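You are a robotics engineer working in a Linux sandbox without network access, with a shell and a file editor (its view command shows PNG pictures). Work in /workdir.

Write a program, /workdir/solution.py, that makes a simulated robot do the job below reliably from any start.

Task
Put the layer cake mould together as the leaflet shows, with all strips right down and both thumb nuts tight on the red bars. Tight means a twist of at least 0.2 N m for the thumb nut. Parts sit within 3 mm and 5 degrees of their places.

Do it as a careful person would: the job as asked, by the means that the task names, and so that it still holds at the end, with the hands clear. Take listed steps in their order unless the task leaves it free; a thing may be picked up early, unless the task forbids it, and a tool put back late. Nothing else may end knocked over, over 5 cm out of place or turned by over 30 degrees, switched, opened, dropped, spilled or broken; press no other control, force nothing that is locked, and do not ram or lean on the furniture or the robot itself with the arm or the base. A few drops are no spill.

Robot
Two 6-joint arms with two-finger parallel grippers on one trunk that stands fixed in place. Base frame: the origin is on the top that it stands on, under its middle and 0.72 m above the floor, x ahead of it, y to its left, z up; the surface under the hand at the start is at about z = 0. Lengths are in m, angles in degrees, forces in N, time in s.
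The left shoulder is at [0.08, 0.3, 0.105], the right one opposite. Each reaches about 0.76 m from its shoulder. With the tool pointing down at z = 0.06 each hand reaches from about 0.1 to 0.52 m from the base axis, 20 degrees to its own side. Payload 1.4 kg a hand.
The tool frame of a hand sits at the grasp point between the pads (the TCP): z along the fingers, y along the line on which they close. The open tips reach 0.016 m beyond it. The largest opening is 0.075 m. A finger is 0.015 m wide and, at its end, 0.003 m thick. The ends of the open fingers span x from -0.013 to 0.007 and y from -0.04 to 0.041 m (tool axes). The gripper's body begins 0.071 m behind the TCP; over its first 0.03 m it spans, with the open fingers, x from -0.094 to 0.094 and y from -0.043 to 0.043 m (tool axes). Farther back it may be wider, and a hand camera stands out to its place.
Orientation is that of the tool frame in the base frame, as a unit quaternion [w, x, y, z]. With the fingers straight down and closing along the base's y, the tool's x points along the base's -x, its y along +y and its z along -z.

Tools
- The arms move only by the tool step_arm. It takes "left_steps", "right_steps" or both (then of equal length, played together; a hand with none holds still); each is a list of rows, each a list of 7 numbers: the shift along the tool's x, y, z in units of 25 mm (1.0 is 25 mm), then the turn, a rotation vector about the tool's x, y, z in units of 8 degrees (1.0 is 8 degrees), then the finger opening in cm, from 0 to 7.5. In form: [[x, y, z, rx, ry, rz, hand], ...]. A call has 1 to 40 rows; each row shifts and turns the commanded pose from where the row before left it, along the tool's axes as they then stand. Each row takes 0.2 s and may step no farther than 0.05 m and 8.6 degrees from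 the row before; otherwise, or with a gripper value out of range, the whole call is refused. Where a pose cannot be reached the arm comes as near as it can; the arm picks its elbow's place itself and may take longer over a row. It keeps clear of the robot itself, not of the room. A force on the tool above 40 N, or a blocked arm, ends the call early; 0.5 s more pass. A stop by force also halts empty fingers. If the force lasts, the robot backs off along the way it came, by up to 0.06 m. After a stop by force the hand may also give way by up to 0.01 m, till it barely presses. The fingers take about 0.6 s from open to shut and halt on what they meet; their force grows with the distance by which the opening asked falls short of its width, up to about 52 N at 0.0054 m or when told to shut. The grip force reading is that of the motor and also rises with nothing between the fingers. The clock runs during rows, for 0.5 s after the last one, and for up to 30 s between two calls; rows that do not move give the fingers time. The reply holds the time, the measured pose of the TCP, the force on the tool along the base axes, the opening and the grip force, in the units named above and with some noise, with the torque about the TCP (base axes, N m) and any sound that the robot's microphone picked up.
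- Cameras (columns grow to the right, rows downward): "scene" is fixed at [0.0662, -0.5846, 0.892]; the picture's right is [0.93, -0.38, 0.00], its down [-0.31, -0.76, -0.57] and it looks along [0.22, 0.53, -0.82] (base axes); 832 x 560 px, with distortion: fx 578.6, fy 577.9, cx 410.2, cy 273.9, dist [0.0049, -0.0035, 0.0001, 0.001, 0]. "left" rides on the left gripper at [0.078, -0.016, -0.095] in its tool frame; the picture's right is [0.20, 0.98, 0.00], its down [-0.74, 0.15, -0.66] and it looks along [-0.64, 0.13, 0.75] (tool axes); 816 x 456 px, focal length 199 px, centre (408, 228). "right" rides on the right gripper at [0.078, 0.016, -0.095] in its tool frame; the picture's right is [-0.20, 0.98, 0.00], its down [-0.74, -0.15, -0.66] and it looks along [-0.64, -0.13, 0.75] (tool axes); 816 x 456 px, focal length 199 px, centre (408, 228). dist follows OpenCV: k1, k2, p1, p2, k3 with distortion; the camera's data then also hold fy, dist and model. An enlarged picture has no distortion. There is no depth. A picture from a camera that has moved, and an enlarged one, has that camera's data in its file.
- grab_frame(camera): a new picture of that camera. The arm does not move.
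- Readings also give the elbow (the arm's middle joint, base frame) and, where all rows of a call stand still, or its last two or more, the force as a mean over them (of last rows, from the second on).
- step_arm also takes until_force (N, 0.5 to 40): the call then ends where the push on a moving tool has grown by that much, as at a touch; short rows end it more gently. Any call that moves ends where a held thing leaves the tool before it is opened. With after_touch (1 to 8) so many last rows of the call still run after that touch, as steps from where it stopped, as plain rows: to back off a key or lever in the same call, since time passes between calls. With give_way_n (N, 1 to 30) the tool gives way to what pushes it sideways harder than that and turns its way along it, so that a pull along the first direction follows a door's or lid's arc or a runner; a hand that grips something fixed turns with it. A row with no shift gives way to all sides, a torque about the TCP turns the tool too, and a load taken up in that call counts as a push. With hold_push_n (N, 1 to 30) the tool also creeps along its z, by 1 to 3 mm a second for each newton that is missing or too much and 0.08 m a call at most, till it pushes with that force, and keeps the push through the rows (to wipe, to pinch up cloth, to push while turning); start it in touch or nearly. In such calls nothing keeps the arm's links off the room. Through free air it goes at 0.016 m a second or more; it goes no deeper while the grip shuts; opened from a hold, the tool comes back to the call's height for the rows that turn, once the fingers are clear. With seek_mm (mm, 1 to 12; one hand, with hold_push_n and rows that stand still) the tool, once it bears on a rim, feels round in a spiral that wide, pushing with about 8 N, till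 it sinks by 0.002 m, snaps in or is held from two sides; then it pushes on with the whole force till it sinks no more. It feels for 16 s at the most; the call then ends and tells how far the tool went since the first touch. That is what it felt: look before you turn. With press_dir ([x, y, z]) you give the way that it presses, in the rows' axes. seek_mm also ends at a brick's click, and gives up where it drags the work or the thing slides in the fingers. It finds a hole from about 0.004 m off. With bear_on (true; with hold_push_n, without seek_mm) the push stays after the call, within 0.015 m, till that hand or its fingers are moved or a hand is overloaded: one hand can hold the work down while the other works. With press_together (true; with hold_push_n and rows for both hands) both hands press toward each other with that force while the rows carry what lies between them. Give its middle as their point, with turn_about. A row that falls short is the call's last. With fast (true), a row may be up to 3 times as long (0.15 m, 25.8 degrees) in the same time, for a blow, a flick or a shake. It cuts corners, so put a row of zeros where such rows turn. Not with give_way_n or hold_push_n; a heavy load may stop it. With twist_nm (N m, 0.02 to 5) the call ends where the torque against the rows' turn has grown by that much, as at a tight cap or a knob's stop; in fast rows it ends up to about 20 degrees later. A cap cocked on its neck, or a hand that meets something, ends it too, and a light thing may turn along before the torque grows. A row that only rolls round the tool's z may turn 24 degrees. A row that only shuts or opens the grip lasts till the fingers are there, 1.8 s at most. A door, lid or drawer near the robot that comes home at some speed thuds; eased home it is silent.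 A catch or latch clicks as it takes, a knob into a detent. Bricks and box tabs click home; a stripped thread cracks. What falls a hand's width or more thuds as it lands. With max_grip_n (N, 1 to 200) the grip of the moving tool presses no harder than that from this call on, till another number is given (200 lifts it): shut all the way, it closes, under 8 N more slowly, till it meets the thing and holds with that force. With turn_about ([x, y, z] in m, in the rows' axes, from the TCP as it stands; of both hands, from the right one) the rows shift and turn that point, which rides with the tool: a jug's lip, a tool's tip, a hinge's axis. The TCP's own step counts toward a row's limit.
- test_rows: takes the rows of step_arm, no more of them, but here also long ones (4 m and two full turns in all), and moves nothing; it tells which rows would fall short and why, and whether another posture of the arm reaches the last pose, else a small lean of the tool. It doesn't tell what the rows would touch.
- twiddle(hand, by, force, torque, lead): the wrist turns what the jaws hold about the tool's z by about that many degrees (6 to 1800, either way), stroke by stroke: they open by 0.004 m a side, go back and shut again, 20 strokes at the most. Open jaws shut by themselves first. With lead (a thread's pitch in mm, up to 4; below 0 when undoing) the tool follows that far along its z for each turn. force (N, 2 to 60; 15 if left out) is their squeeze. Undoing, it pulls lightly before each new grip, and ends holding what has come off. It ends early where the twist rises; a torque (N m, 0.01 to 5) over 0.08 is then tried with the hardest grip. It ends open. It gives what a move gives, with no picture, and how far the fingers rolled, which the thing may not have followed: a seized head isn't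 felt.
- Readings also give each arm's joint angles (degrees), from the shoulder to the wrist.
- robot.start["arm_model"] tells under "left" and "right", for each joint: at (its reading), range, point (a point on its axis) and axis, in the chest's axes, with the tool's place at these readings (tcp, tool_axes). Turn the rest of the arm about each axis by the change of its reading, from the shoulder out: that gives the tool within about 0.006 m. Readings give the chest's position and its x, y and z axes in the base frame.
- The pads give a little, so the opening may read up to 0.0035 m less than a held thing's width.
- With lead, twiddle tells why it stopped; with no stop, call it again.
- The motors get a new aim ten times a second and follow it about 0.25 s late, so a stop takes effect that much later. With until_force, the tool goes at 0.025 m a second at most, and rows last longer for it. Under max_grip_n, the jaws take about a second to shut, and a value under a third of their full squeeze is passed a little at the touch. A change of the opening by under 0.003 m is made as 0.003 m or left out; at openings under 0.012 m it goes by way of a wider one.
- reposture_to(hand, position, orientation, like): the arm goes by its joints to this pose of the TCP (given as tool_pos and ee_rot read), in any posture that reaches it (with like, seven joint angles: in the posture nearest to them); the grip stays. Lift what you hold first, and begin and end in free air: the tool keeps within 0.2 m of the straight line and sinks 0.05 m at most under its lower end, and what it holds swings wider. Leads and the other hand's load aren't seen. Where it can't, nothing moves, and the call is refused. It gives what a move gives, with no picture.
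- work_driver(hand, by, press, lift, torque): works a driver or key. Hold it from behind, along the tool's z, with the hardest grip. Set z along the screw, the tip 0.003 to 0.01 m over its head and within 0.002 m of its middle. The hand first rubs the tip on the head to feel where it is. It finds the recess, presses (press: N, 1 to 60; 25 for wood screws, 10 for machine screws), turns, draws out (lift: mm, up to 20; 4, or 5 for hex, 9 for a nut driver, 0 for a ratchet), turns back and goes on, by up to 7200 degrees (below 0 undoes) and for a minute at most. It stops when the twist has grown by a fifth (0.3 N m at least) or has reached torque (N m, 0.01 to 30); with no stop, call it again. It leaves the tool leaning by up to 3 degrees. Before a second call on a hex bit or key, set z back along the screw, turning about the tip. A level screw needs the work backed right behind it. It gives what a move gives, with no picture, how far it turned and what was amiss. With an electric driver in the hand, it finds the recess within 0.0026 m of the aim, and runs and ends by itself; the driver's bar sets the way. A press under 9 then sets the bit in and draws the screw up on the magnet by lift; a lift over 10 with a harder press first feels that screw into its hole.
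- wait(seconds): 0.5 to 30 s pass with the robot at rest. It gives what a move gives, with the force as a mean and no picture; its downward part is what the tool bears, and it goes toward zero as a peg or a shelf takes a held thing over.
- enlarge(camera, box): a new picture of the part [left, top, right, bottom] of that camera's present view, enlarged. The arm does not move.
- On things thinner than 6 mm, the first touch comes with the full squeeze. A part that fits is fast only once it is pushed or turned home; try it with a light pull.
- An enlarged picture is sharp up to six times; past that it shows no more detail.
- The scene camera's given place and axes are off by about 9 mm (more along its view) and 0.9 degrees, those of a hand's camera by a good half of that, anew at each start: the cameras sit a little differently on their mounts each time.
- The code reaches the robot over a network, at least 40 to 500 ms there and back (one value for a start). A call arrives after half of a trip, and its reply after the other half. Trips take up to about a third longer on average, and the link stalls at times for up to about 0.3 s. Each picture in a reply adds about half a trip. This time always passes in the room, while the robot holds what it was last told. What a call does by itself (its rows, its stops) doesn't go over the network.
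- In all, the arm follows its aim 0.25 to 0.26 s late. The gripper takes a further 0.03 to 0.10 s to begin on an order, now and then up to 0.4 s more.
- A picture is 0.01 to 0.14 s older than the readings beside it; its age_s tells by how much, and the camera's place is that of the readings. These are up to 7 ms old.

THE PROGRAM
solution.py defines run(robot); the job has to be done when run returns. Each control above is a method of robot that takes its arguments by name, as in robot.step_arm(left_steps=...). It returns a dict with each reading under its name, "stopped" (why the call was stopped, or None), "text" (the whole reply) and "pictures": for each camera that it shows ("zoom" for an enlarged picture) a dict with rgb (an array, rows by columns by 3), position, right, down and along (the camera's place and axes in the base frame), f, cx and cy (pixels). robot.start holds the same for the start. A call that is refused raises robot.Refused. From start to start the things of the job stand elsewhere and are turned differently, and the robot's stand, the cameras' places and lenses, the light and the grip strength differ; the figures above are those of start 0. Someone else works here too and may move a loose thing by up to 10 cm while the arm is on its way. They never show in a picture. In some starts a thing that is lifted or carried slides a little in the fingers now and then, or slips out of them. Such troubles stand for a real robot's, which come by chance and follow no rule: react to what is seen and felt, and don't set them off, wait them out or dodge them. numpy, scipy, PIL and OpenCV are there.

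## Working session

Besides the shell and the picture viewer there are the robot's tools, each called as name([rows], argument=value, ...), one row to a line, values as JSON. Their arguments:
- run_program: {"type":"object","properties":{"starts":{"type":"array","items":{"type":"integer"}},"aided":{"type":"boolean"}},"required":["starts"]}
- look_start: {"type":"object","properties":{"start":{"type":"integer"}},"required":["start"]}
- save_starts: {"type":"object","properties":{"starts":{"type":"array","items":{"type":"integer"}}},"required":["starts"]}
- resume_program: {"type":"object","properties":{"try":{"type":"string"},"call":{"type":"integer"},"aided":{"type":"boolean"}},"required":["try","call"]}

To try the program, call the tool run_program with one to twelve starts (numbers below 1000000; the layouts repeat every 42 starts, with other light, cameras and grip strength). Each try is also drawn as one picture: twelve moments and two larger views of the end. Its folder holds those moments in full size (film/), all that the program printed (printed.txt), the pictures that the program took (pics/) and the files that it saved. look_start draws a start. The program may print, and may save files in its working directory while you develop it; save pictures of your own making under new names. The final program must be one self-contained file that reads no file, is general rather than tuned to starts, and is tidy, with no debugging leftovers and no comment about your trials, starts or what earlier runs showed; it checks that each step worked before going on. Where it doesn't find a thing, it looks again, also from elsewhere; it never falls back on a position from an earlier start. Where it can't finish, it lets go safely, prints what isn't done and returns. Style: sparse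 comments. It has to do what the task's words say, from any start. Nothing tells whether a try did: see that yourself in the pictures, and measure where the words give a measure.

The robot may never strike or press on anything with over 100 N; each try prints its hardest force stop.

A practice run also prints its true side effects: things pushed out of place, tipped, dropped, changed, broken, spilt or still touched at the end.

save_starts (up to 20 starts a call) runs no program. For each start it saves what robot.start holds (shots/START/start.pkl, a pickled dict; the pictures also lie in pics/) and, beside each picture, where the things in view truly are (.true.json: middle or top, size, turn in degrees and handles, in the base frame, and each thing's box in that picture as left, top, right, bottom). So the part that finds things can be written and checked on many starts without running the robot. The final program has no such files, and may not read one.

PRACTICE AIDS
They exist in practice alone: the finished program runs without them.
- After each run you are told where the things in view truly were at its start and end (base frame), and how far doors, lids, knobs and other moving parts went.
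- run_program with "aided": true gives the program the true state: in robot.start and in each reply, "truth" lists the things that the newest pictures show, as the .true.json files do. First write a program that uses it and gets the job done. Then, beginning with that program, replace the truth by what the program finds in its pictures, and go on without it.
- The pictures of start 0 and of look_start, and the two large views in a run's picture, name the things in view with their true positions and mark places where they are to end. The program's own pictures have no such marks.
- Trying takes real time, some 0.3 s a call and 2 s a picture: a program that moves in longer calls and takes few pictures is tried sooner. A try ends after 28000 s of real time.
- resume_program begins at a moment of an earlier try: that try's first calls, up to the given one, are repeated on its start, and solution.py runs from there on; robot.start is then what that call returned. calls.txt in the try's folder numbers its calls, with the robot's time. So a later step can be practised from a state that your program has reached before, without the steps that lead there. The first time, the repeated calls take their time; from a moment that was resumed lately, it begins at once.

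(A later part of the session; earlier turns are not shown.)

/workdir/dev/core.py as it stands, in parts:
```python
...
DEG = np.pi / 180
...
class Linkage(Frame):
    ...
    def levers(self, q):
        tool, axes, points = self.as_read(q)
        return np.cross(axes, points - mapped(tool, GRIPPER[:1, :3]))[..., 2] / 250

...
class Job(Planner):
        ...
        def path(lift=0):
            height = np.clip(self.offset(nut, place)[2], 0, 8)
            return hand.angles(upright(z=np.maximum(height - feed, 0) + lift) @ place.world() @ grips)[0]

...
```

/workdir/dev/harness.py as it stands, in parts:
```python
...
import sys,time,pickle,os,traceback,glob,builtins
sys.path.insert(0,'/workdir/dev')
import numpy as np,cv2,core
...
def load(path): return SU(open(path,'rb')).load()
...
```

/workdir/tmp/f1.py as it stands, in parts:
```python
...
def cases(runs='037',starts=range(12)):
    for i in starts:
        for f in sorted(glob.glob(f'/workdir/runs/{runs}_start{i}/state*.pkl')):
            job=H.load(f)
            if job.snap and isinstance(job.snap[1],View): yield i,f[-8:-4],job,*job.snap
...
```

run_program(starts=[116], aided=true)

```text
start 116: the program ran to its end; ended at 106 s after 96 calls; force stops 0; side effects: none; picture: runs/065_start116/film.png
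truly, at the start (base frame, m): mould base plate middle [0.399, 0.051, 0.039], turned 121.0 degrees; long mould strip middle [0.2, 0.388, 0.031], turned -108.0 degrees; long mould strip middle [0.238, 0.375, 0.031], turned -108.0 degrees; long mould strip middle [0.276, 0.363, 0.031], turned -108.0 degrees; long mould strip middle [0.314, 0.35, 0.031], turned -108.0 degrees; cross mould strip middle [0.114, -0.136, 0.029], turned -79.0 degrees; cross mould strip middle [0.153, -0.128, 0.029], turned -79.0 degrees; cross mould strip middle [0.192, -0.121, 0.029], turned -79.0 degrees; clamp bar middle [0.378, -0.243, 0.008], turned -91.0 degrees; clamp bar middle [0.46, -0.222, 0.008], turned -113.0 degrees; thumb nut middle [0.468, 0.263, 0.008], turned -41.0 degrees; thumb nut middle [0.425, 0.396, 0.008], turned -56.0 degrees; long strip holder middle [0.257, 0.369, 0.011], turned -108.0 degrees; sieve middle [0.67, -0.39, 0.046], turned -100.0 degrees; leaflet middle [0.666, 0.145, 0.133], turned -92.0 degrees; cross strip holder middle [0.153, -0.128, 0.011], turned -79.0 degrees
truly, at the end (base frame, m): mould base plate middle [0.399, 0.051, 0.039], turned 121.0 degrees; long mould strip middle [0.2, 0.388, 0.031], turned -108.0 degrees; long mould strip middle [0.238, 0.375, 0.031], turned -108.0 degrees; long mould strip middle [0.276, 0.363, 0.031], turned -108.0 degrees; long mould strip middle [0.314, 0.35, 0.031], turned -108.0 degrees; cross mould strip middle [0.114, -0.136, 0.029], turned -79.0 degrees; cross mould strip middle [0.153, -0.128, 0.029], turned -79.0 degrees; cross mould strip middle [0.192, -0.121, 0.029], turned -79.0 degrees; clamp bar middle [0.378, -0.243, 0.008], turned -91.0 degrees; clamp bar middle [0.46, -0.222, 0.008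], turned -113.0 degrees; thumb nut middle [0.468, 0.263, 0.008], turned -41.0 degrees; thumb nut middle [0.425, 0.396, 0.008], turned -56.0 degrees; sieve middle [0.67, -0.39, 0.046], turned -100.0 degrees; long strip holder middle [0.257, 0.369, 0.011], turned -108.0 degrees; leaflet middle [0.666, 0.145, 0.133], turned -92.0 degrees; cross strip holder middle [0.153, -0.128, 0.011], turned -79.0 degrees
calls 96 pics 0 clock 105.7 real 69 cpu 1
```

```bash
cd /workdir; cp dev/solution_060.py solution.py; grep -E "LIM|TEXT|REF|Err" runs/065_start116/log.txt | sed 's/  */ /g' | cut -c1-200; cat tmp/p4.py
```

```text
[ 6 6.9] LIM right 43 38 77.3/38.8 79.6/38.2 79.8/38.5 80.2/38.4 80.4/38.3
[ 12 13.4] LIM right 43 41 77.7/41.3 79.4/41.2 80.2/41.3 80.5/40.6 80.7/40.9
[ 18 19.8] LIM right 43 44 77.5/44.5 79.4/44.1 80.8/44.4 81.1/44.2 81.3/44.2
[ 24 26.5] LIM right 40 47 77.5/47.3 79.7/47.1 81.3/47.0 81.8/47.3 82.0/47.4
[ 30 33.1] LIM right 37 50 77.4/50.4 79.6/50.4 82.0/50.1 82.2/50.0 82.5/50.1
[ 36 39.6] LIM right 33 54 77.2/54.4 79.9/54.2 81.3/54.1 82.9/54.2 83.2/54.1
[ 42 46.0] LIM right 28 60 77.7/60.4 79.7/60.2 81.5/60.1 83.6/60.0 84.0/60.0
[ 48 52.4] LIM right 20 70 77.9/70.4 79.9/70.3 81.5/70.2 83.5/70.2 85.0/70.1
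[ 54 59.2] LIM right 5 90 77.9/90.2 79.6/90.2 81.6/90.2 83.7/90.2 86.3/90.2
[ 60 66.2] LIM right 25 41 77.3/41.4 79.6/41.6 81.5/41.5 83.0/41.3 83.2/41.5
[ 66 72.6] LIM right 25 47 77.6/46.9 79.3/46.7 82.1/46.7 83.3/47.0 83.5/47.4
[ 72 79.1] LIM right 25 54 77.7/54.3 79.5/54.1 82.0/53.9 83.6/53.9 83.9/53.9
[ 78 85.9] LIM left 43 38 77.3/37.7 79.2/38.6 81.5/38.6 83.7/38.1 84.1/37.7
[ 84 92.3] LIM left 40 47 77.5/47.6 79.0/47.4 81.9/46.4 84.1/46.9 85.2/47.2
[ 90 98.9] LIM left 28 60 77.7/60.5 79.4/60.4 81.3/60.4 83.3/60.3 86.2/60.4
[ 96 105.7] LIM left 25 41 77.4/40.9 79.3/41.2 81.0/41.8 82.8/41.9 85.8/41.8
from p2 import *
def studroom(B,m,part,shape):
    h=m.hand;kind=KINDS[shape];T=inv(B.plate.world())@m.place.world()@m.grip;r=99
    for o in (kind.opening,kind.width):
        P=mapped(T,h.finger_cloud(o))
        for x in STUDS: r=min(r,np.hypot(np.maximum(0,np.hypot(P[:,0]-x,P[:,1])-4),np.maximum(0,P[:,2]-77)).min())
    return r
for i in eval(sys.argv[1]):
    B=world(i);s=f'{i:2d} ';t0=time.time()
    for parts in (B.longs,B.crosses,B.bars,B.nuts):
        parts=[p for p in parts if p.known()];places=list(B.places[parts[0].shape]) if parts else [];s+='||'
        while parts:
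            costs=np.array([[B.transfer(p,p.world(),pl).cost for pl in places] for p in parts])
            rows,cols=linear_sum_assignment(np.minimum(costs,20));c=costs[rows,cols];h=c.argmin() if parts[0].shape is CROSS else c.argmax()
            part,place=parts.pop(rows[h]),places.pop(cols[h])
            for k in range(3):
                m=B.plan(part,place)
                if m.cost==np.inf: s+=' ***';part.parent,part.value=place;break
                s+=' %.1f%s%.0f'%(m.cost,m.hand.side[0],lean(m.grip))
                if m.place.base is B.plate and part.shape in(LONG,CROSS):
                    r=studroom(B,m,part,part.shape)
                    if r<8: s+='[%.1f]'%r
                part.parent,part.value=m.place
                if m.place.base is place.base and norm(m.place.value[:3,3]-place.value[:3,3])<1: break
                s+='>'
            if part.shape is NUT:
                try: h,G=B.stroke(part,place);s+='(%s %d %.0f)'%(h.side[0],len(G),lean(G[0]))
                except Trouble: s+='(***)'
    print(s,'%.0f'%(time.time()-t0),flush=True)
```

```bash
cd /workdir; cat > tmp/lim.py <<'E'
import sys,glob;sys.path.insert(0,'/workdir/dev')
import harness as H,numpy as np
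from core import *
H.tap=None
for f in sorted(glob.glob('runs/062_start116/state*.pkl'))[::7]:
    job=H.load(f)
    for h,rows in ((job.hands[1],((43,38.3,80.4),(43,44.2,81.3),(37,50,82.5),(28,60,84),(20,70,85),(25,41.5,83.2),(25,54,83.9))),(job.hands[0],((43,37.7,84.1),(40,47.2,85.2),(28,60.4,86.2),(25,41.8,85.8)))):
        q=np.array([(-10,a,b,c,90,0) for a,b,c in rows])*DEG;A=h.arm
        t=q+A.value[:6]+A.value[6:]*A.levers(q)
        print(f[-8:-4],h.side,t[:,3]/DEG,'lever',A.levers(q)[:,3],'val',A.value[[1,2,3,7,8,9]]/DEG)
for f in sorted(glob.glob('runs/0[3-6]*/state*.pkl'),key=lambda f:f)[::1]:
    pass
out=[]
for d in sorted(glob.glob('runs/0[3-6]*_start*')):
    fs=sorted(glob.glob(d+'/state*.pkl'))
    if len(fs)<8: continue
    try: job=H.load(fs[-1])
    except Exception as e: continue
    q=np.array([0,43,42,81,90,0])*DEG
    out.append('%s:%s'%(d[5:].replace('_start','/'),','.join('%.1f'%((h.arm.value[3]+h.arm.value[9]*h.arm.levers(q)[3])/DEG) for h in job.hands)))
print(' '.join(out))
E
python tmp/lim.py
```

```text
0039 right [84.85 85.79 86.99 88.51 89.52 87.6  88.36] lever [0.15 0.1  0.09 0.07 0.04 0.24 0.14] val [-0.15  1.53  4.55  0.34 -0.02 -0.61]
0039 left [86.82 87.81 88.78 88.67] lever [0.13 0.06 0.05 0.22] val [-0.02  0.23  2.51  0.3   0.22  1.63]
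0287 right [84.81 85.69 86.89 88.38 89.37 87.64 88.3 ] lever [0.15 0.1  0.09 0.07 0.04 0.24 0.14] val [ 0.87  1.63  4.36  0.13 -0.57  0.35]
0287 left [86.83 87.84 88.82 88.66] lever [0.13 0.06 0.05 0.22] val [0.03 0.15 2.55 0.36 0.06 1.37]
0444 right [84.99 85.86 87.05 88.54 89.52 87.84 88.48] lever [0.15 0.1  0.09 0.07 0.04 0.24 0.14] val [1.27 0.54 4.5  0.13 0.   0.57]
0444 left [87.32 88.33 89.31 89.14] lever [0.13 0.06 0.05 0.22] val [ 0.27  0.09  3.05  0.58 -0.79  1.34]
030/1:-0.8,1.1 030/4:0.2,-1.3 031/4:0.1,-1.3 032/1:-1.2,1.5 032/10:-0.3,4.3 032/12:-3.1,1.4 032/13:0.8,0.3 032/14:3.1,-3.2 032/15:-1.3,0.4 032/16:-0.9,-0.2 032/17:0.3,3.3 032/6:-1.2,-3.5 034/1:-1.4,1.5 034/14:2.5,-3.2 035/14:2.6,-3.3 035/17:0.5,3.6 035/18:2.5,5.0 035/19:1.1,-2.7 035/21:-0.5,-2.2 035/22:-0.5,5.1 035/23:0.7,1.7 035/24:1.2,-0.1 035/25:3.5,-4.5 035/26:-2.8,3.0 035/5:0.7,-0.7 035/7:1.8,1.2 036/14:2.7,-3.1 036/19:0.8,-3.3 036/25:3.2,-4.5 036/27:-2.1,1.2 036/28:-2.2,1.7 036/29:0.2,1.3 036/30:1.5,0.3 036/31:1.1,-1.4 036/32:2.8,4.5 036/33:-0.2,2.7 036/35:-1.1,-1.1 036/36:-2.4,1.2 037/0:-0.4,-1.3 037/10:-0.1,4.2 037/11:0.0,-0.7 037/3:-1.8,-1.8 037/4:0.4,-1.2 037/5:0.6,-0.4 037/6:-1.5,-3.3 037/7:2.8,1.7 037/8:4.4,-2.4 038/34:1.7,0.7 038/37:-2.8,4.0 038/38:-0.9,-0.2 038/39:1.9,2.0 038/40:-0.3,-0.8 038/41:0.1,1.1 045/34:1.7,0.7 045/37:-2.9,4.4 045/38:-0.8,-0.4 045/39:2.3,2.2 045/40:-0.1,-0.9 045/41:0.3,1.0 047/67:3.4,-4.9 047/71:-0.2,1.2 051/71:-0.1,1.3 058/56:2.7,-3.5 058/97:1.1,0.5 062/116:2.7,4.3
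```

```bash
cd /workdir; cmp solution.py dev/solution_060.py && echo same; wc -l solution.py dev/parts/*; ls runs | tail -8
```

```text
same
  1886 solution.py
    88 dev/parts/a_geometry.py
   208 dev/parts/b_shapes.py
   100 dev/parts/c_belief.py
   240 dev/parts/d_vision.py
   278 dev/parts/e_arm.py
   232 dev/parts/f_bench.py
   271 dev/parts/g_plan.py
   479 dev/parts/h_job.py
  3782 total
061_start119
061_start120
061_start121
061_start122
062_start116
063_start116
064_start116
065_start116
```

```bash
cd /workdir; cat dev/parts/e_arm.py
```

```text
# Arms

JOINTS = [0, 1, 3, 4, 5, 6]
FRICTION = np.array([0.25, 0.65, 0.6, 0.35, 0.4, 0.33]) * DEG   # lag at which a joint moves
PLAY = spread(0.4, 0.4, 0.25, 0.06, 0.06, 0.08)                 # what the arm's model leaves over
PARKED = np.array([-30, -25, 113, 75, 90, 0]) * DEG
ROW = np.array([25, 25, 25, 8 * DEG, 8 * DEG, 8 * DEG])
# Spheres (x, y, z, radius) that fill the gripper's body and camera, in the tool frame.
GRIPPER = np.array([(-44, 0, -120, 48), (-70, 22, -95, 24), (-70, -22, -95, 24), (-20, 28, -93, 24),
                    (-20, -28, -93, 24), (30, 0, -125, 25), (82, 0, -110, 30)], float)


class Linkage(Frame):
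    """An arm's joints; its value holds their offsets and their droop under gravity."""

    def __init__(self, belief, start, side):
        model = start["arm_model"][side]
        points = 1000 * np.array(model["point"])[JOINTS]
        self.stand = pose(1000 * np.array(start["chest position"]) + points[0])
        sigmas = np.array([3, 2, 2, 3, 1.5, 3.5, 0, 0.5, 0.6, 1.5, 0.5, 0]) * DEG
        super().__init__(belief, np.zeros(12), sigmas, Frame(belief, self.stand, spread(4, 4, 3, 0.9, 0.9, 0)))
        self.points, self.axes = points - points[0], np.array(model["axis"])[JOINTS]
        self.axes /= norm(self.axes, axis=1, keepdims=True)
        self.screws = np.zeros((6, 4, 4))
        self.screws[:, :3, :3] = np.cross(np.eye(3), self.axes[:, None])
        self.screws[:, :3, 3] = np.cross(self.points, self.axes)
        self.zero = np.array(model["at"])[JOINTS] * DEG
        self.q = self.zero.copy()
        self.tip = pose(1000 * np.array(model["tcp"]) - points[0],
                        rotation(rotvec(np.array(model["tool_axes"]).T)))
        self.low, self.high = (np.array(model["range"])[JOINTS] + (5, -5)).T * DEG
        self.low[2] = 38 * DEG   # near a straight elbow the readings mislead

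    def chain(self, q, base):
        """The tool's pose, the joints' axes and the joints' points."""
        angles = (q - self.zero)[..., None, None]
        links = np.eye(4) + np.sin(angles) * self.screws + (1 - np.cos(angles)) * (self.screws @ self.screws)
        for i in range(6):
            base = links[..., i, :, :] = base @ links[..., i, :, :]
        axes = (links[..., :3, :3] @ self.axes[..., None])[..., 0]
        return base @ self.tip, axes, mapped(links, self.points[:, None])[..., 0, :]

    def as_read(self, q):
        return self.chain(q, self.stand)

    def levers(self, q):
        tool, axes, points = self.as_read(q)
        return np.cross(axes, points - mapped(tool, GRIPPER[:1, :3]))[..., 2] / 250

    def as_built(self, q):
        return self.chain(q + self.value[:6] + self.value[6:] * self.levers(q), self.parent.world())

    def world(self):
        key = (self.q.tobytes(), self.value.tobytes(), self.parent.value.tobytes())
        if getattr(self, "memo", [None])[0] != key:
            self.memo = key, self.as_built(self.q)[0]
        return self.memo[1]

    def freedoms(self):
        _, axes, points = self.as_built(self.q)
        J = np.c_[np.cross(points, axes), axes].T
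        return np.c_[J, J * self.levers(self.q)]

    def nudge(self, errors):
        self.value = self.value + errors

    def inverse(self, goals, q, chain, lever=150.0, slack=0.0):
        """Joint angles nearest to the goals, and the miss; lever weighs turns against shifts."""
        q = np.array(np.broadcast_to(q, goals.shape[:-2] + (6,)))
        low, high = self.low - slack, self.high + slack
        for _ in range(25):
            tool, axes, points = chain(q)
            miss = np.concatenate([goals[..., :3, 3] - tool[..., :3, 3],
                                   lever * rotvec(goals[..., :3, :3] @ inv(tool[..., :3, :3]))], -1)
            J = np.concatenate([np.cross(axes, tool[..., None, :3, 3] - points), lever * axes], -1)
            step = (J @ miss[..., None])[..., 0]
            for _ in range(2):
                J = J * ~((q <= low) & (step < 0) | (q >= high) & (step > 0))[..., None]
                step = solve(J @ J.swapaxes(-1, -2) + 4 * np.eye(6), J @ miss[..., None])[..., 0]
            if abs(step).max() < 1e-5:
                break
            q = np.clip(q + step / np.maximum(1, abs(step).max(-1, keepdims=True) / 0.4), low, high)
        return q, norm(miss, axis=-1)

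    def guess(self, goals):
        """A posture from which the inverse finds the goals with the elbow up."""
        reach = goals[..., :3, 3] - self.stand[:3, 3]
        q = np.zeros(goals.shape[:-2] + (6,)) + np.array([0, 25, 75, 75, 90, 0]) * DEG
        q[..., 0] = np.arctan2(reach[..., 1], reach[..., 0]) * np.sign(self.axes[0, 2])
        tool, axes, _ = self.as_read(q)
        now, then = tool[..., :3, 1], goals[..., :3, 1]
        q[..., 5] = np.arctan2((np.cross(now, then) * axes[..., 5, :]).sum(-1), (now * then).sum(-1))
        return np.clip(q, self.low, self.high)


class Hand:
    """Moves one arm. The command runs ahead of the joints by their sag and their friction."""

    def __init__(self, robot, belief, side):
        self.robot, self.side = robot, side
        self.arm = Linkage(belief, robot.start, side)
        self.tool = Frame(belief, np.eye(4), PLAY, self.arm)
        picture = robot.start["pictures"][side]
        mount = inv(self.arm.stand @ self.arm.tip) @ camera_pose(picture)
        self.camera = Camera(belief, side, picture, mount, spread(4, 3.5, 5, 0.3, 0.3, 0.3), self.tool)
        self.fingers = [Body(belief, finger_shape(sign), pose((0, 37.5 * sign, 0)), parent=self.tool)
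                        for sign in (-1, 1)]
        self.held, self.opening, self.calibrated = None, 75.0, False
        self.command, self.sag = self.arm.q.copy(), np.zeros(6)
        self.read(robot.start)

    def read(self, reply):
        self.gap = 1000 * reply[self.side + "_finger_gap"]
        self.force = np.array(reply[self.side + "_ft_force"])
        # The tool's place is read more finely than the angles.
        q = np.array(reply[self.side + "_joint angles"])[JOINTS] * DEG
        tool, axes, points = self.arm.as_read(q)
        J = np.cross(axes, tool[:3, 3] - points)
        miss = 1000 * np.array(reply[self.side + "_tool_pos"]) - tool[:3, 3]
        self.arrive(q + J @ solve(J.T @ J + 2e4 * np.eye(3), miss))

    def arrive(self, q):
        way = abs(q - self.arm.q).max()
        keep = np.exp(-np.sqrt(way / (5 * DEG)))
        self.tool.reset(twist(keep * untwist(self.tool.value)), PLAY, keep)
        self.arm.loosen(np.repeat([0.02 * DEG * np.sqrt(way), 0], 6))
        self.arm.q = q

    def poses(self, q):
        return self.arm.as_built(q)[0] @ self.tool.value

    def angles(self, goals, q=None, **options):
        q = self.arm.guess(goals) if q is None else q
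        return self.arm.inverse(goals @ inv(self.tool.value), q, self.arm.as_built, **options)

    def finger_points(self, opening):
        return [(points + (0, opening / 2, 0)) * (1, side, 1) for points in (FINGER, HEEL) for side in (-1, 1)]

    def finger_cloud(self, opening):
        points = SKIN + (0, opening / 2, 0)
        return np.vstack([points, points * (1, -1, 1)])

    def spheres(self, q):
        """Centres and radii of spheres that fill the arm and the gripper's body."""
        tool, axes, points = self.arm.as_built(q)
        shares = np.linspace(0, 1, 6)[:, None]
        links = [points[..., [i], :] * (1 - shares) + points[..., [i + 1], :] * shares for i in (1, 2)]
        wrist = points[..., [4], :] + axes[..., [4], :] * [[-30], [0], [30]]
        centres = np.concatenate([*links, wrist, points[..., 5:, :], mapped(tool, GRIPPER[:, :3])], -2)
        return centres, np.r_[np.full(16, 42), GRIPPER[:, 3]]

    def call(self, control, **arguments):
        reply = getattr(self.robot, control)(**arguments)
        self.read(reply)
        if reply["stopped"]:
            self.command = self.arm.q + self.sag
        return reply["stopped"]

    def send(self, commands, opening=None, **options):
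        """Plays commanded joint angles, one to a row; returns why it stopped, if it did."""
        self.opening = self.opening if opening is None else opening
        for first in range(0, len(commands), 40):
            batch = np.array([self.command, *commands[first:first + 40]])
            poses = self.arm.as_read(batch)[0]
            rows = np.insert(untwist(inv(poses[:-1]) @ poses[1:]) / ROW, 6, self.opening / 10, axis=1)
            self.command = batch[-1]
            stopped = self.call("step_arm", **{self.side + "_steps": rows.tolist()}, **options)
            if stopped:
                return stopped
        return None

    def paced(self, commands, pace, turn=7.5):
        """The way through these commands, cut into rows of at most pace mm and turn degrees."""
        way = np.array([self.command, *commands])
        way = np.concatenate([np.linspace(a, b, 8) for a, b in zip(way, way[1:])])
        poses = self.arm.as_read(way)[0]
        steps = untwist(inv(poses[:-1]) @ poses[1:])
        rows = np.maximum(norm(steps[:, :3], axis=1) / pace, norm(steps[:, 3:], axis=1) / (turn * DEG))
        rows = np.r_[0, np.cumsum(rows + 1e-9)]
        marks = np.linspace(0, rows[-1], int(rows[-1]) + 2)[1:]
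        return np.array([np.interp(marks, rows, joint) for joint in way.T]).T

    def leading(self, path):
        """The commands under which the joints keep to the path despite their friction."""
        q, lead, commands = self.arm.q, self.command - self.sag - self.arm.q, []
        lead = np.clip(lead, -FRICTION, FRICTION)
        for target in path:
            lead = np.clip(lead + FRICTION * (target - q) / (0.1 * DEG), -FRICTION, FRICTION)
            commands.append(target + self.sag + lead)
            q = target
        return commands

    def follow(self, path, pace=25.0, turn=7.5, free=True, **options):
        """Moves along joint angles; unless free, the hand may meet something on the way."""
        commands = self.paced(self.leading(path), pace, turn)
        stopped = self.send([*commands, commands[-1]], fast=turn > 8, **options)
        if free and (stopped or abs(path[-1] - self.arm.q).max() > 2.5 * DEG):
            raise Trouble(stopped or f"the {self.side} arm was held up")
        if free:
            self.sag += 0.3 * np.clip(path[-1] - self.arm.q, -0.6 * DEG, 0.6 * DEG)
        return stopped

    def miss(self, q):
        """How the tool, or what it holds, lies off where these joint angles would put it."""
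        point = self.held.value if self.held else np.eye(4)
        return untwist(inv(self.poses(q) @ point) @ self.tool.world() @ point)

    def straight(self, goal):
        """Joint angles along a straight line from here to the goal."""
        here = self.tool.world()
        way = untwist(inv(here) @ goal)
        shares = np.linspace(0, 1, 2 + int(norm(way[:3]) / 8 + norm(way[3:]) / (5 * DEG)))[1:, None]
        path, miss = self.angles(here @ twist(shares * way), self.arm.q, slack=2 * DEG)
        if miss.max() > 2:
            raise Trouble(f"the {self.side} arm can't reach")
        return path

    def rise(self, height):
        self.follow(self.straight(raised(self.tool.world(), height)[0]), 6)

    def withdraw(self, way):
        self.follow(self.straight(self.tool.world() @ upright(z=-way)), 8)

    def reach(self, goal):
        """Goes straight to the goal, making up for a joint that sticks; tells if it got there."""
        path = self.straight(goal)
        stopped = self.follow(path, 5, free=False)
        if not stopped and 4 < norm(self.miss(path[-1])[:3]) < 10:
            stopped = self.send([self.command + 0.7 * (path[-1] - self.arm.q)] * 2)
        return not stopped and norm(self.miss(path[-1])[:3]) < 6

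    def swing(self, q):
        """Goes through free air by the joints. This also tells the robot's own command anew."""
        command = self.leading([q])[0] - self.sag
        goal = self.arm.as_read(command)[0]
        try:
            stopped = self.call("reposture_to", hand=self.side, position=(goal[:3, 3] / 1000).tolist(),
                                orientation=Rotation.from_matrix(goal[:3, :3]).as_quat(scalar_first=True).tolist(),
                                like=np.insert(command / DEG, 2, 0).tolist())
        except self.robot.Refused:
            self.follow([q])
            return
        if stopped:
            raise Trouble(f"the {self.side} arm was stopped: {stopped}")
        self.command, self.sag = command, np.zeros(6)

    def settle(self, goal, tolerance):
        """Centres the tool on the goal by fading shakes that free the joints of their friction."""
        q = self.straight(goal)[-1]
        shakes = np.outer(np.arange(7, -1, -1) / 4 * (-1) ** np.arange(8), FRICTION * (1, 1, -1, 1, 1, 1))
        for _ in range(2):
            miss = self.miss(q)
            if norm(miss[:3] * (1, 1, 0.6)) + 60 * abs(miss[5]) < tolerance:
                break
            if self.send([*self.paced([q + self.sag], 10), *(q + self.sag + shakes)]):
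                raise Trouble(f"the {self.side} arm was held up")
            self.sag += 0.5 * np.clip(q - self.arm.q, -0.6 * DEG, 0.6 * DEG)

    def holds(self, width):
        return abs(self.gap - width + 1.5) < 2.6

    def relax(self):
        self.send([*self.paced([self.arm.q + self.sag], 25), self.arm.q + self.sag])

    def grip(self, opening):
        self.send([self.command] * 2, opening)

    def clasp(self, goal, width, name):
        """Goes to the goal and shuts the fingers on a thing of this width."""
        opening = self.opening
        if not self.reach(goal):
            raise Trouble(f"the fingers don't get to the {name}")
        self.grip(0)
        if not self.holds(width):
            self.grip(opening)
            raise Trouble(f"the fingers missed the {name}")
```

```bash
cd /workdir; cat dev/parts/g_plan.py
```

```text
# Planning

EASE = np.array([0, 0, 12, 5, 0, 0]) * DEG   # further margin to the limits in free air
PINCH = np.array([-0.5, 0, 13])              # where the pads meet, in the tool frame
LEVEL_TIPS = 13                              # the lean in degrees at which the fingers' ends are level
BACK = upright(z=(0, -25, -50))              # tool poses on the way to a part in the other hand
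WIDER = 10                                   # how much more the fingers open for it
RETREATS = np.outer((0, 12, 24, 36), (0, -1, 1, 0, 0, 0)) * DEG   # detours that draw the arm in
LOOKOUTS = grid(range(-60, 91, 15), (-25, -5, 15, 30), range(52, 113, 15), (78, 55), 90, range(-105, 106, 30)) * DEG
LOOKOUTS = LOOKOUTS[abs(LOOKOUTS[:, 1:4].sum(1) - 155 * DEG) < 26 * DEG]


def grip_pose(z, offset, lean):
    """The tool's pose in a part's frame that pinches it at height z."""
    downward = np.diag([1.0, -1, -1]) @ rotation(np.multiply.outer(lean, (0, DEG, 0)))
    return upright(-offset, 0, z) @ pose(axes=downward) @ pose(-PINCH)


class Kind:
    """How one kind of part is gripped, how far it is lifted out and from where it is lowered."""

    def __init__(self, width, opening, z, offsets, rise=15, hover=15, play=None, turns=2, press=0):
        self.width, self.opening, self.z = width, opening, z
        self.rise, self.hover, self.play, self.press = rise, hover, play, press
        offset, lean = grid(offsets, range(-35, 36, 5)).T
        self.grips = grip_pose(z, offset, lean)
        self.costs = ((lean - LEVEL_TIPS * (press > 0)) / 20) ** 2 + (offset / 40) ** 2 + 0.2 * (offset < 0)
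        self.turns = upright(yaw=np.arange(turns) * 2 * np.pi / turns)


# A flat strip is so low that the fingers have to be pressed down beside it.
KINDS = {LONG: Kind(5, 20, 31, (16, -16, 28, -28), 15, 10, IN_SLOT),
         CROSS: Kind(5, 20, 29, (0, 45, -45), 15, 44, IN_SLOT),
         BAR: Kind(22, 38, 7, (10, 0, -10), 10, 27, spread(0.4, 0.4, 0.15, 0.3, 0.1, 1.5)),
         NUT: Kind(30, 44, 7, (0,), 10, 17, spread(0.2, 0.2, 0.5, 0.3, 0.3, 90), 24),
         FLAT_LONG: Kind(44, 60, 8, (28, -28, 75, -75), press=7.5),
         FLAT_CROSS: Kind(40, 56, 8, (0, 45, -45), press=7.5),
         TIPPED_BAR: Kind(10, 28, 11, (40, -40)), UPTURNED_BAR: Kind(22, 38, 6, (40, -40)),
         TIPPED_NUT: Kind(16, 32, 22, (0,)), UPTURNED_NUT: Kind(30, 44, 7, (0,), turns=24)}


class Move(NamedTuple):
    """A hand takes a part to a place or, with none, passes it to the other hand."""
    cost: float
    hand: Hand = None
    grip: np.ndarray = None
    place: Place = None


def cheapest(moves):
    return min(moves, key=lambda move: move.cost, default=Move(np.inf))


class Planner(Bench):
    def load_points(self, hand, opening):
        """Points on the fingers and on what they hold, in the tool frame."""
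        points = [hand.finger_cloud(opening)]
        if hand.held:
            points.append(mapped(hand.held.value, hand.held.shape.points[::4]))
        return np.vstack(points)

    def room(self, hand, q, opening, ignore=(), floor=0.0, beside=None):
        """How far the arm keeps off everything else, with the other arm as it is or at beside."""
        centres, radii = hand.spheres(q)
        points = mapped(hand.poses(q), self.load_points(hand, opening))
        centres = np.concatenate([centres[..., 3:, :], points], -2)
        radii = np.r_[radii[3:], np.zeros(points.shape[-2])]
        room = np.minimum(centres[..., 2] - floor, norm(centres[..., :2], axis=-1) - 40)
        if not self.leaflet.known():
            room = np.minimum(room, 520 - centres[..., 0])
        other = self.other(hand)
        for centre, radius in zip(*other.spheres(other.arm.q if beside is None else beside)):
            room = np.minimum(room, norm(centres - centre, axis=-1) - radius - 12)
        for body in self.bodies():
            if body not in ignore and body is not hand.held:
                local = mapped(inv(body.world()), centres)
                for low, high in body.shape.bounds():
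                    room = np.minimum(room, norm(local - np.clip(local, low, high), axis=-1))
        return (room - radii).min(-1)

    def strain(self, hand, q):
        """A cost that grows as joints near their limits."""
        margins = np.minimum(q - hand.arm.low, hand.arm.high - q) / (np.array([20, 20, 35, 10, 20, 20]) * DEG)
        return (np.maximum(0, 1 - margins) ** 2).sum(-1)

    def rate(self, hand, goals, rise, kind, ignore):
        """The cost of working at these tool poses with a straight way up of rise."""
        q, miss = hand.angles(raised(goals, (0, rise, rise + 30)))
        costs = np.full(goals.shape[:-2], np.inf)
        fine = (miss[:2] < 0.3).all(0)
        if fine.any():
            q = q[:, fine]
            room = np.minimum(*(self.room(hand, q[0], opening, ignore, beside=PARKED)
                                for opening in (kind.opening, kind.width)))
            wide = self.room(hand, q[0], kind.opening, set(self.bodies()) - {self.leaflet}, -99, beside=PARKED)
            tight = np.where((room < 1.5) | (wide < 3), np.inf, 1 / np.maximum(room, 1) + 20 / np.maximum(wide, 1))
            costs[fine] = self.strain(hand, q[:2]).max(0) + miss[2, fine] / 20 + tight
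        shoulder = norm(mapped(goals, GRIPPER[:, :3])[..., :2] - hand.arm.stand[:2, 3], axis=-1) - GRIPPER[:, 3]
        costs += np.maximum(0, 75 - shoulder.min(-1)) / 2.5
        for setback in self.setbacks:
            costs += 3 * np.exp(-norm(untwist(inv(setback) @ goals) / spread(*[30] * 6), axis=-1) ** 2)
        return costs

    def grip_costs(self, hand, part, shape, place, grips, rise):
        """The cost of each grip on a part that lies in this shape at this pose, for each way round."""
        kind, ignore = KINDS[shape], [part] if shape.proper in self.slots else [part, self.plate]
        held, hand.held = hand.held, None
        costs = self.rate(hand, place @ kind.turns[:, None] @ grips, rise, kind, ignore)
        hand.held = held
        return costs

    def transfer(self, part, source, place):
        """The easiest move of a part to a place, from the pose source or, with None, as it is held."""
        kind, moves = KINDS[part.shape], []
        for hand in self.hands:
            if source is not None:
                grips, lift = kind.grips, 0
                picking = kind.costs + self.grip_costs(hand, part, part.shape, source, grips, kind.rise)
            elif hand.held is part:
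                grips, picking = inv(part.value)[None], np.zeros((1, 1))
                lift = max(0, 2 - mapped(grips[0], SKIN)[:, 2].min())   # where the fingers stand out below it
            else:
                continue
            placing = np.zeros((1, len(grips))) if place is None else self.grip_costs(
                hand, part, part.shape, upright(z=lift) @ place.world(), grips, kind.hover if place.base else kind.rise)
            costs = picking.min(0) + placing.min(0)
            best = costs.argmin()
            before, after = kind.turns[[picking[:, best].argmin(), placing[:, best].argmin()]]
            moves.append(Move(costs[best], hand, before @ grips[best],
                              place and Place(place.base, place.value @ after @ inv(before))))
        return cheapest(moves)

    def stands(self, part):
        """Free places where a part can be set down to be gripped anew."""
        return ([] if part.shape is NUT else self.vacancies(part)) + self.clearings(part)

    def clearings(self, part):
        """Places on the bare table with room for the part and the fingers."""
        x, y, yaw = grid(range(160, 460, 30), range(-420, 421, 30), (0, 45, 90, 135)[:1 if part.shape is NUT else 4]).T
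        spots, view = upright(x, y, 0, yaw * DEG), self.overview
        ground = grid(*np.linspace(-1, 1, 15) * (part.shape.boxes.max((0, 1))[:2, None] + 25), 0)
        labels = view.lookup(view.label, view.pixels(mapped(inv(view.camera.world()) @ spots, ground)), OTHER)
        free = (labels == TABLE).mean(1) > 0.97
        for body in set(self.bodies()) - {part}:
            local = mapped(inv(body.world()) @ spots, ground)[..., :2]
            low, high = body.shape.boxes.min((0, 1))[:2], body.shape.boxes.max((0, 1))[:2]
            free &= ~((local > low - 5) & (local < high + 5)).all(2).any(1)
        chosen = []
        for spot in sorted(spots[free], key=lambda spot: norm(spot[:2, 3] - (280, 0))):
            if all(norm(spot[:2, 3] - other[:2, 3]) > 80 or spot[0, 0] != other[0, 0] for other in chosen):
                chosen.append(spot)
        return [Place(None, spot) for spot in chosen[:16]]

    def plan(self, part, place):
        """The next move that gets a part to its place, by way of a stand or the other hand where need be."""
        source = None if any(hand.held is part for hand in self.hands) else part.world()
        if part.shape is not part.shape.proper:
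            return self.transfer(part, source, None)
        best = self.transfer(part, source, place)
        if source is None and mapped(inv(part.value), PINCH[None])[0, 2] > part.shape.height - 6:
            best = best._replace(cost=best.cost + 8)   # held by its very edge
        for stand in self.stands(part) if best.cost > 7 else []:
            toll = 3 if stand.base or part.shape not in self.slots else 12   # a strip on the table may topple
            move = self.transfer(part, source, stand) if toll < best.cost else Move(np.inf)
            if move.cost + toll < best.cost:
                cost = move.cost + toll + self.transfer(part, stand.world(), place).cost
                best = cheapest([best, move._replace(cost=cost)])
        return best

    def passing_costs(self, giver, grips):
        """What each of these grips of the other hand costs by its nearness to the giver's fingers."""
        given, taken = map(giver.finger_cloud, (giver.gap, KINDS[giver.held.shape.proper].opening + WIDER))
        gaps = KDTree(given).query(mapped(giver.held.value @ grips, taken))[0].min(-1)
        return (15 / np.maximum(gaps, 1)) ** 2

    def meeting(self, giver, place):
        """The giver's posture and the other hand's grip for passing a part on, bound for the place."""
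        part, taker = giver.held, self.other(giver)
        shape = part.shape.proper
        kind = KINDS[shape]
        grips = part.shape.side @ kind.turns[:, None] @ kind.grips
        placing = self.grip_costs(taker, part, shape, place.world(), kind.grips, kind.hover).min(0)
        costs = (kind.costs + np.minimum(placing, 10) + self.passing_costs(giver, grips)).ravel()
        choices = self.rng.choice(np.argsort(costs)[:20], 30000)
        grips = grips.reshape(-1, 4, 4)[choices]
        spots = pose(self.rng.uniform((240, -80, 160), (400, 80, 260), (len(grips), 3)),
                     Rotation.random(len(grips), self.rng).as_matrix())
        gives, takes = spots @ inv(part.value), spots @ grips
        facing = (gives - takes)[:, 1, 2] * np.sign(taker.arm.stand[1, 3])
        trials = np.argsort(5 * (np.maximum(gives, takes)[:, 2, 2] > 0.2) - facing)[:4000]
        costs, postures = costs[choices[trials]], []
        for hand, goals in ((giver, gives), (taker, takes)):
            q, miss = hand.angles(goals[trials] @ BACK[:, None])
            costs += (self.strain(hand, q) + miss).max(0)
            postures.append(q)
        q, r = postures
        for i in np.argsort(costs)[:100]:
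            rooms = (self.room(giver, q[0, i], giver.gap, floor=STUD_TOP, beside=PARKED),
                     self.room(giver, q[:, i], giver.gap, floor=STUD_TOP, beside=r[0, i]).min(),
                     self.room(taker, r[:, i], kind.opening, [part], STUD_TOP, q[0, i]).min())
            if costs[i] < 30 and min(rooms) > 12:
                return q[0, i], grips[trials[i]]
        raise Trouble(f"the hands can't pass the {shape.name} on")

    def stroke(self, nut, place):
        """The hand and its grips on a nut, turning clockwise, that make the longest stroke."""
        best = (0, None, None)
        for hand in self.hands:
            for lean in range(-30, 31, 5):
                grips = upright(yaw=np.arange(720, 0, -10) * DEG) @ grip_pose(8 + abs(lean) / 15, 0, lean)
                q, miss = hand.angles(raised(place.world() @ grips, (0, 8)), slack=-EASE / 3)
                fine = (miss < 0.3).all(0)
                fine[fine] = self.room(hand, q[0, fine], KINDS[NUT].opening, self.nuts + self.bars + [self.plate],
                                       beside=PARKED) > 8
                length = 0
                for last, good in enumerate(fine):
                    length = (length + 1) * good
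                    worth = length - abs(lean) / 5 + 2 * (hand is self.active)
                    if length > 3 and worth > best[0]:
                        best = worth, hand, grips[last + 1 - length:last + 1]
        if not best[0]:
            raise Trouble("no hand can turn the thumb nut")
        return best[1:]

    def column(self, hand, q, height):
        """Joint angles that take the tool straight up to this height, leaning it off the limits."""
        start = hand.poses(q)
        rise = max(0.0, height - start[2, 3])
        heights = np.linspace(0, rise, 2 + int(rise / 10))
        return hand.angles(raised(start, heights), q, lever=60.0,
                           slack=-np.outer(np.minimum(heights / 40, 1), EASE))[0]

    def route(self, hand, goal):
        """The postures that lead straight up from here, and those across to above the goal."""
        floor = STUD_TOP + 18 + 2 * np.sqrt(hand.tool.doubt_from(None)[2, 2])
        tries = [(least, height, RETREATS, 0) for least in (10, 4) for height in range(110, 260, 15)]
        # Out of a tight spot, any detour will do that soon gains room.
        wander = self.rng.normal(size=(100, 6)) * np.linspace(0, 40 * DEG, 100)[:, None]
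        tries += [(10, height, wander, 2) for height in (245, 170)]
        for least, height, detours, first in tries:
            up, end = self.column(hand, hand.arm.q, height), self.column(hand, goal, height)[-1]
            for detour in detours:
                middle = np.clip((up[-1] + end) / 2 + detour, hand.arm.low, hand.arm.high)
                across = np.vstack([np.linspace(up[-1], middle, 16), np.linspace(middle, end, 16)])
                if self.room(hand, across[first:], hand.opening, floor=floor - least).min() > least:
                    return up, [middle, end][not detour.any():]
        raise Trouble(f"the {hand.side} arm has no free way")

    def sight(self, hand, points, beside):
        """For each lookout, the share of the points that the camera sees, and where the camera is."""
        cameras = hand.poses(LOOKOUTS) @ hand.camera.value
        local = mapped(inv(cameras), points)
        u, v = np.moveaxis(local[..., :2] / np.maximum(local[..., 2:], 1), -1, 0)
        seen = (abs(u) < 1.8) & (abs(v) < 1) & ((v < -0.25) | (abs(u) > v + 0.8))
        eyes = cameras[:, None, :3, 3]
        rays = points - eyes
        for centre, radius in zip(*self.other(hand).spheres(beside)):
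            shares = np.clip(((centre - eyes) * rays).sum(-1) / (rays * rays).sum(-1), 0, 1)
            seen &= norm(eyes + shares[..., None] * rays - centre, axis=-1) > radius
        return seen.mean(1), eyes[:, 0]

    def lookout(self, hand, worth, beside):
        """The lookout of the greatest worth that has room and can be got to."""
        q = LOOKOUTS[np.argsort(-worth)[:400]]
        for posture in (beside, self.other(hand).arm.q):
            q = q[self.room(hand, q, hand.opening, floor=STUD_TOP, beside=posture) > 40]
        for posture in q[:6]:
            with suppress(Trouble):
                self.route(hand, posture)
                return posture
        raise Trouble(f"the {hand.side} arm has no room to look from")
```

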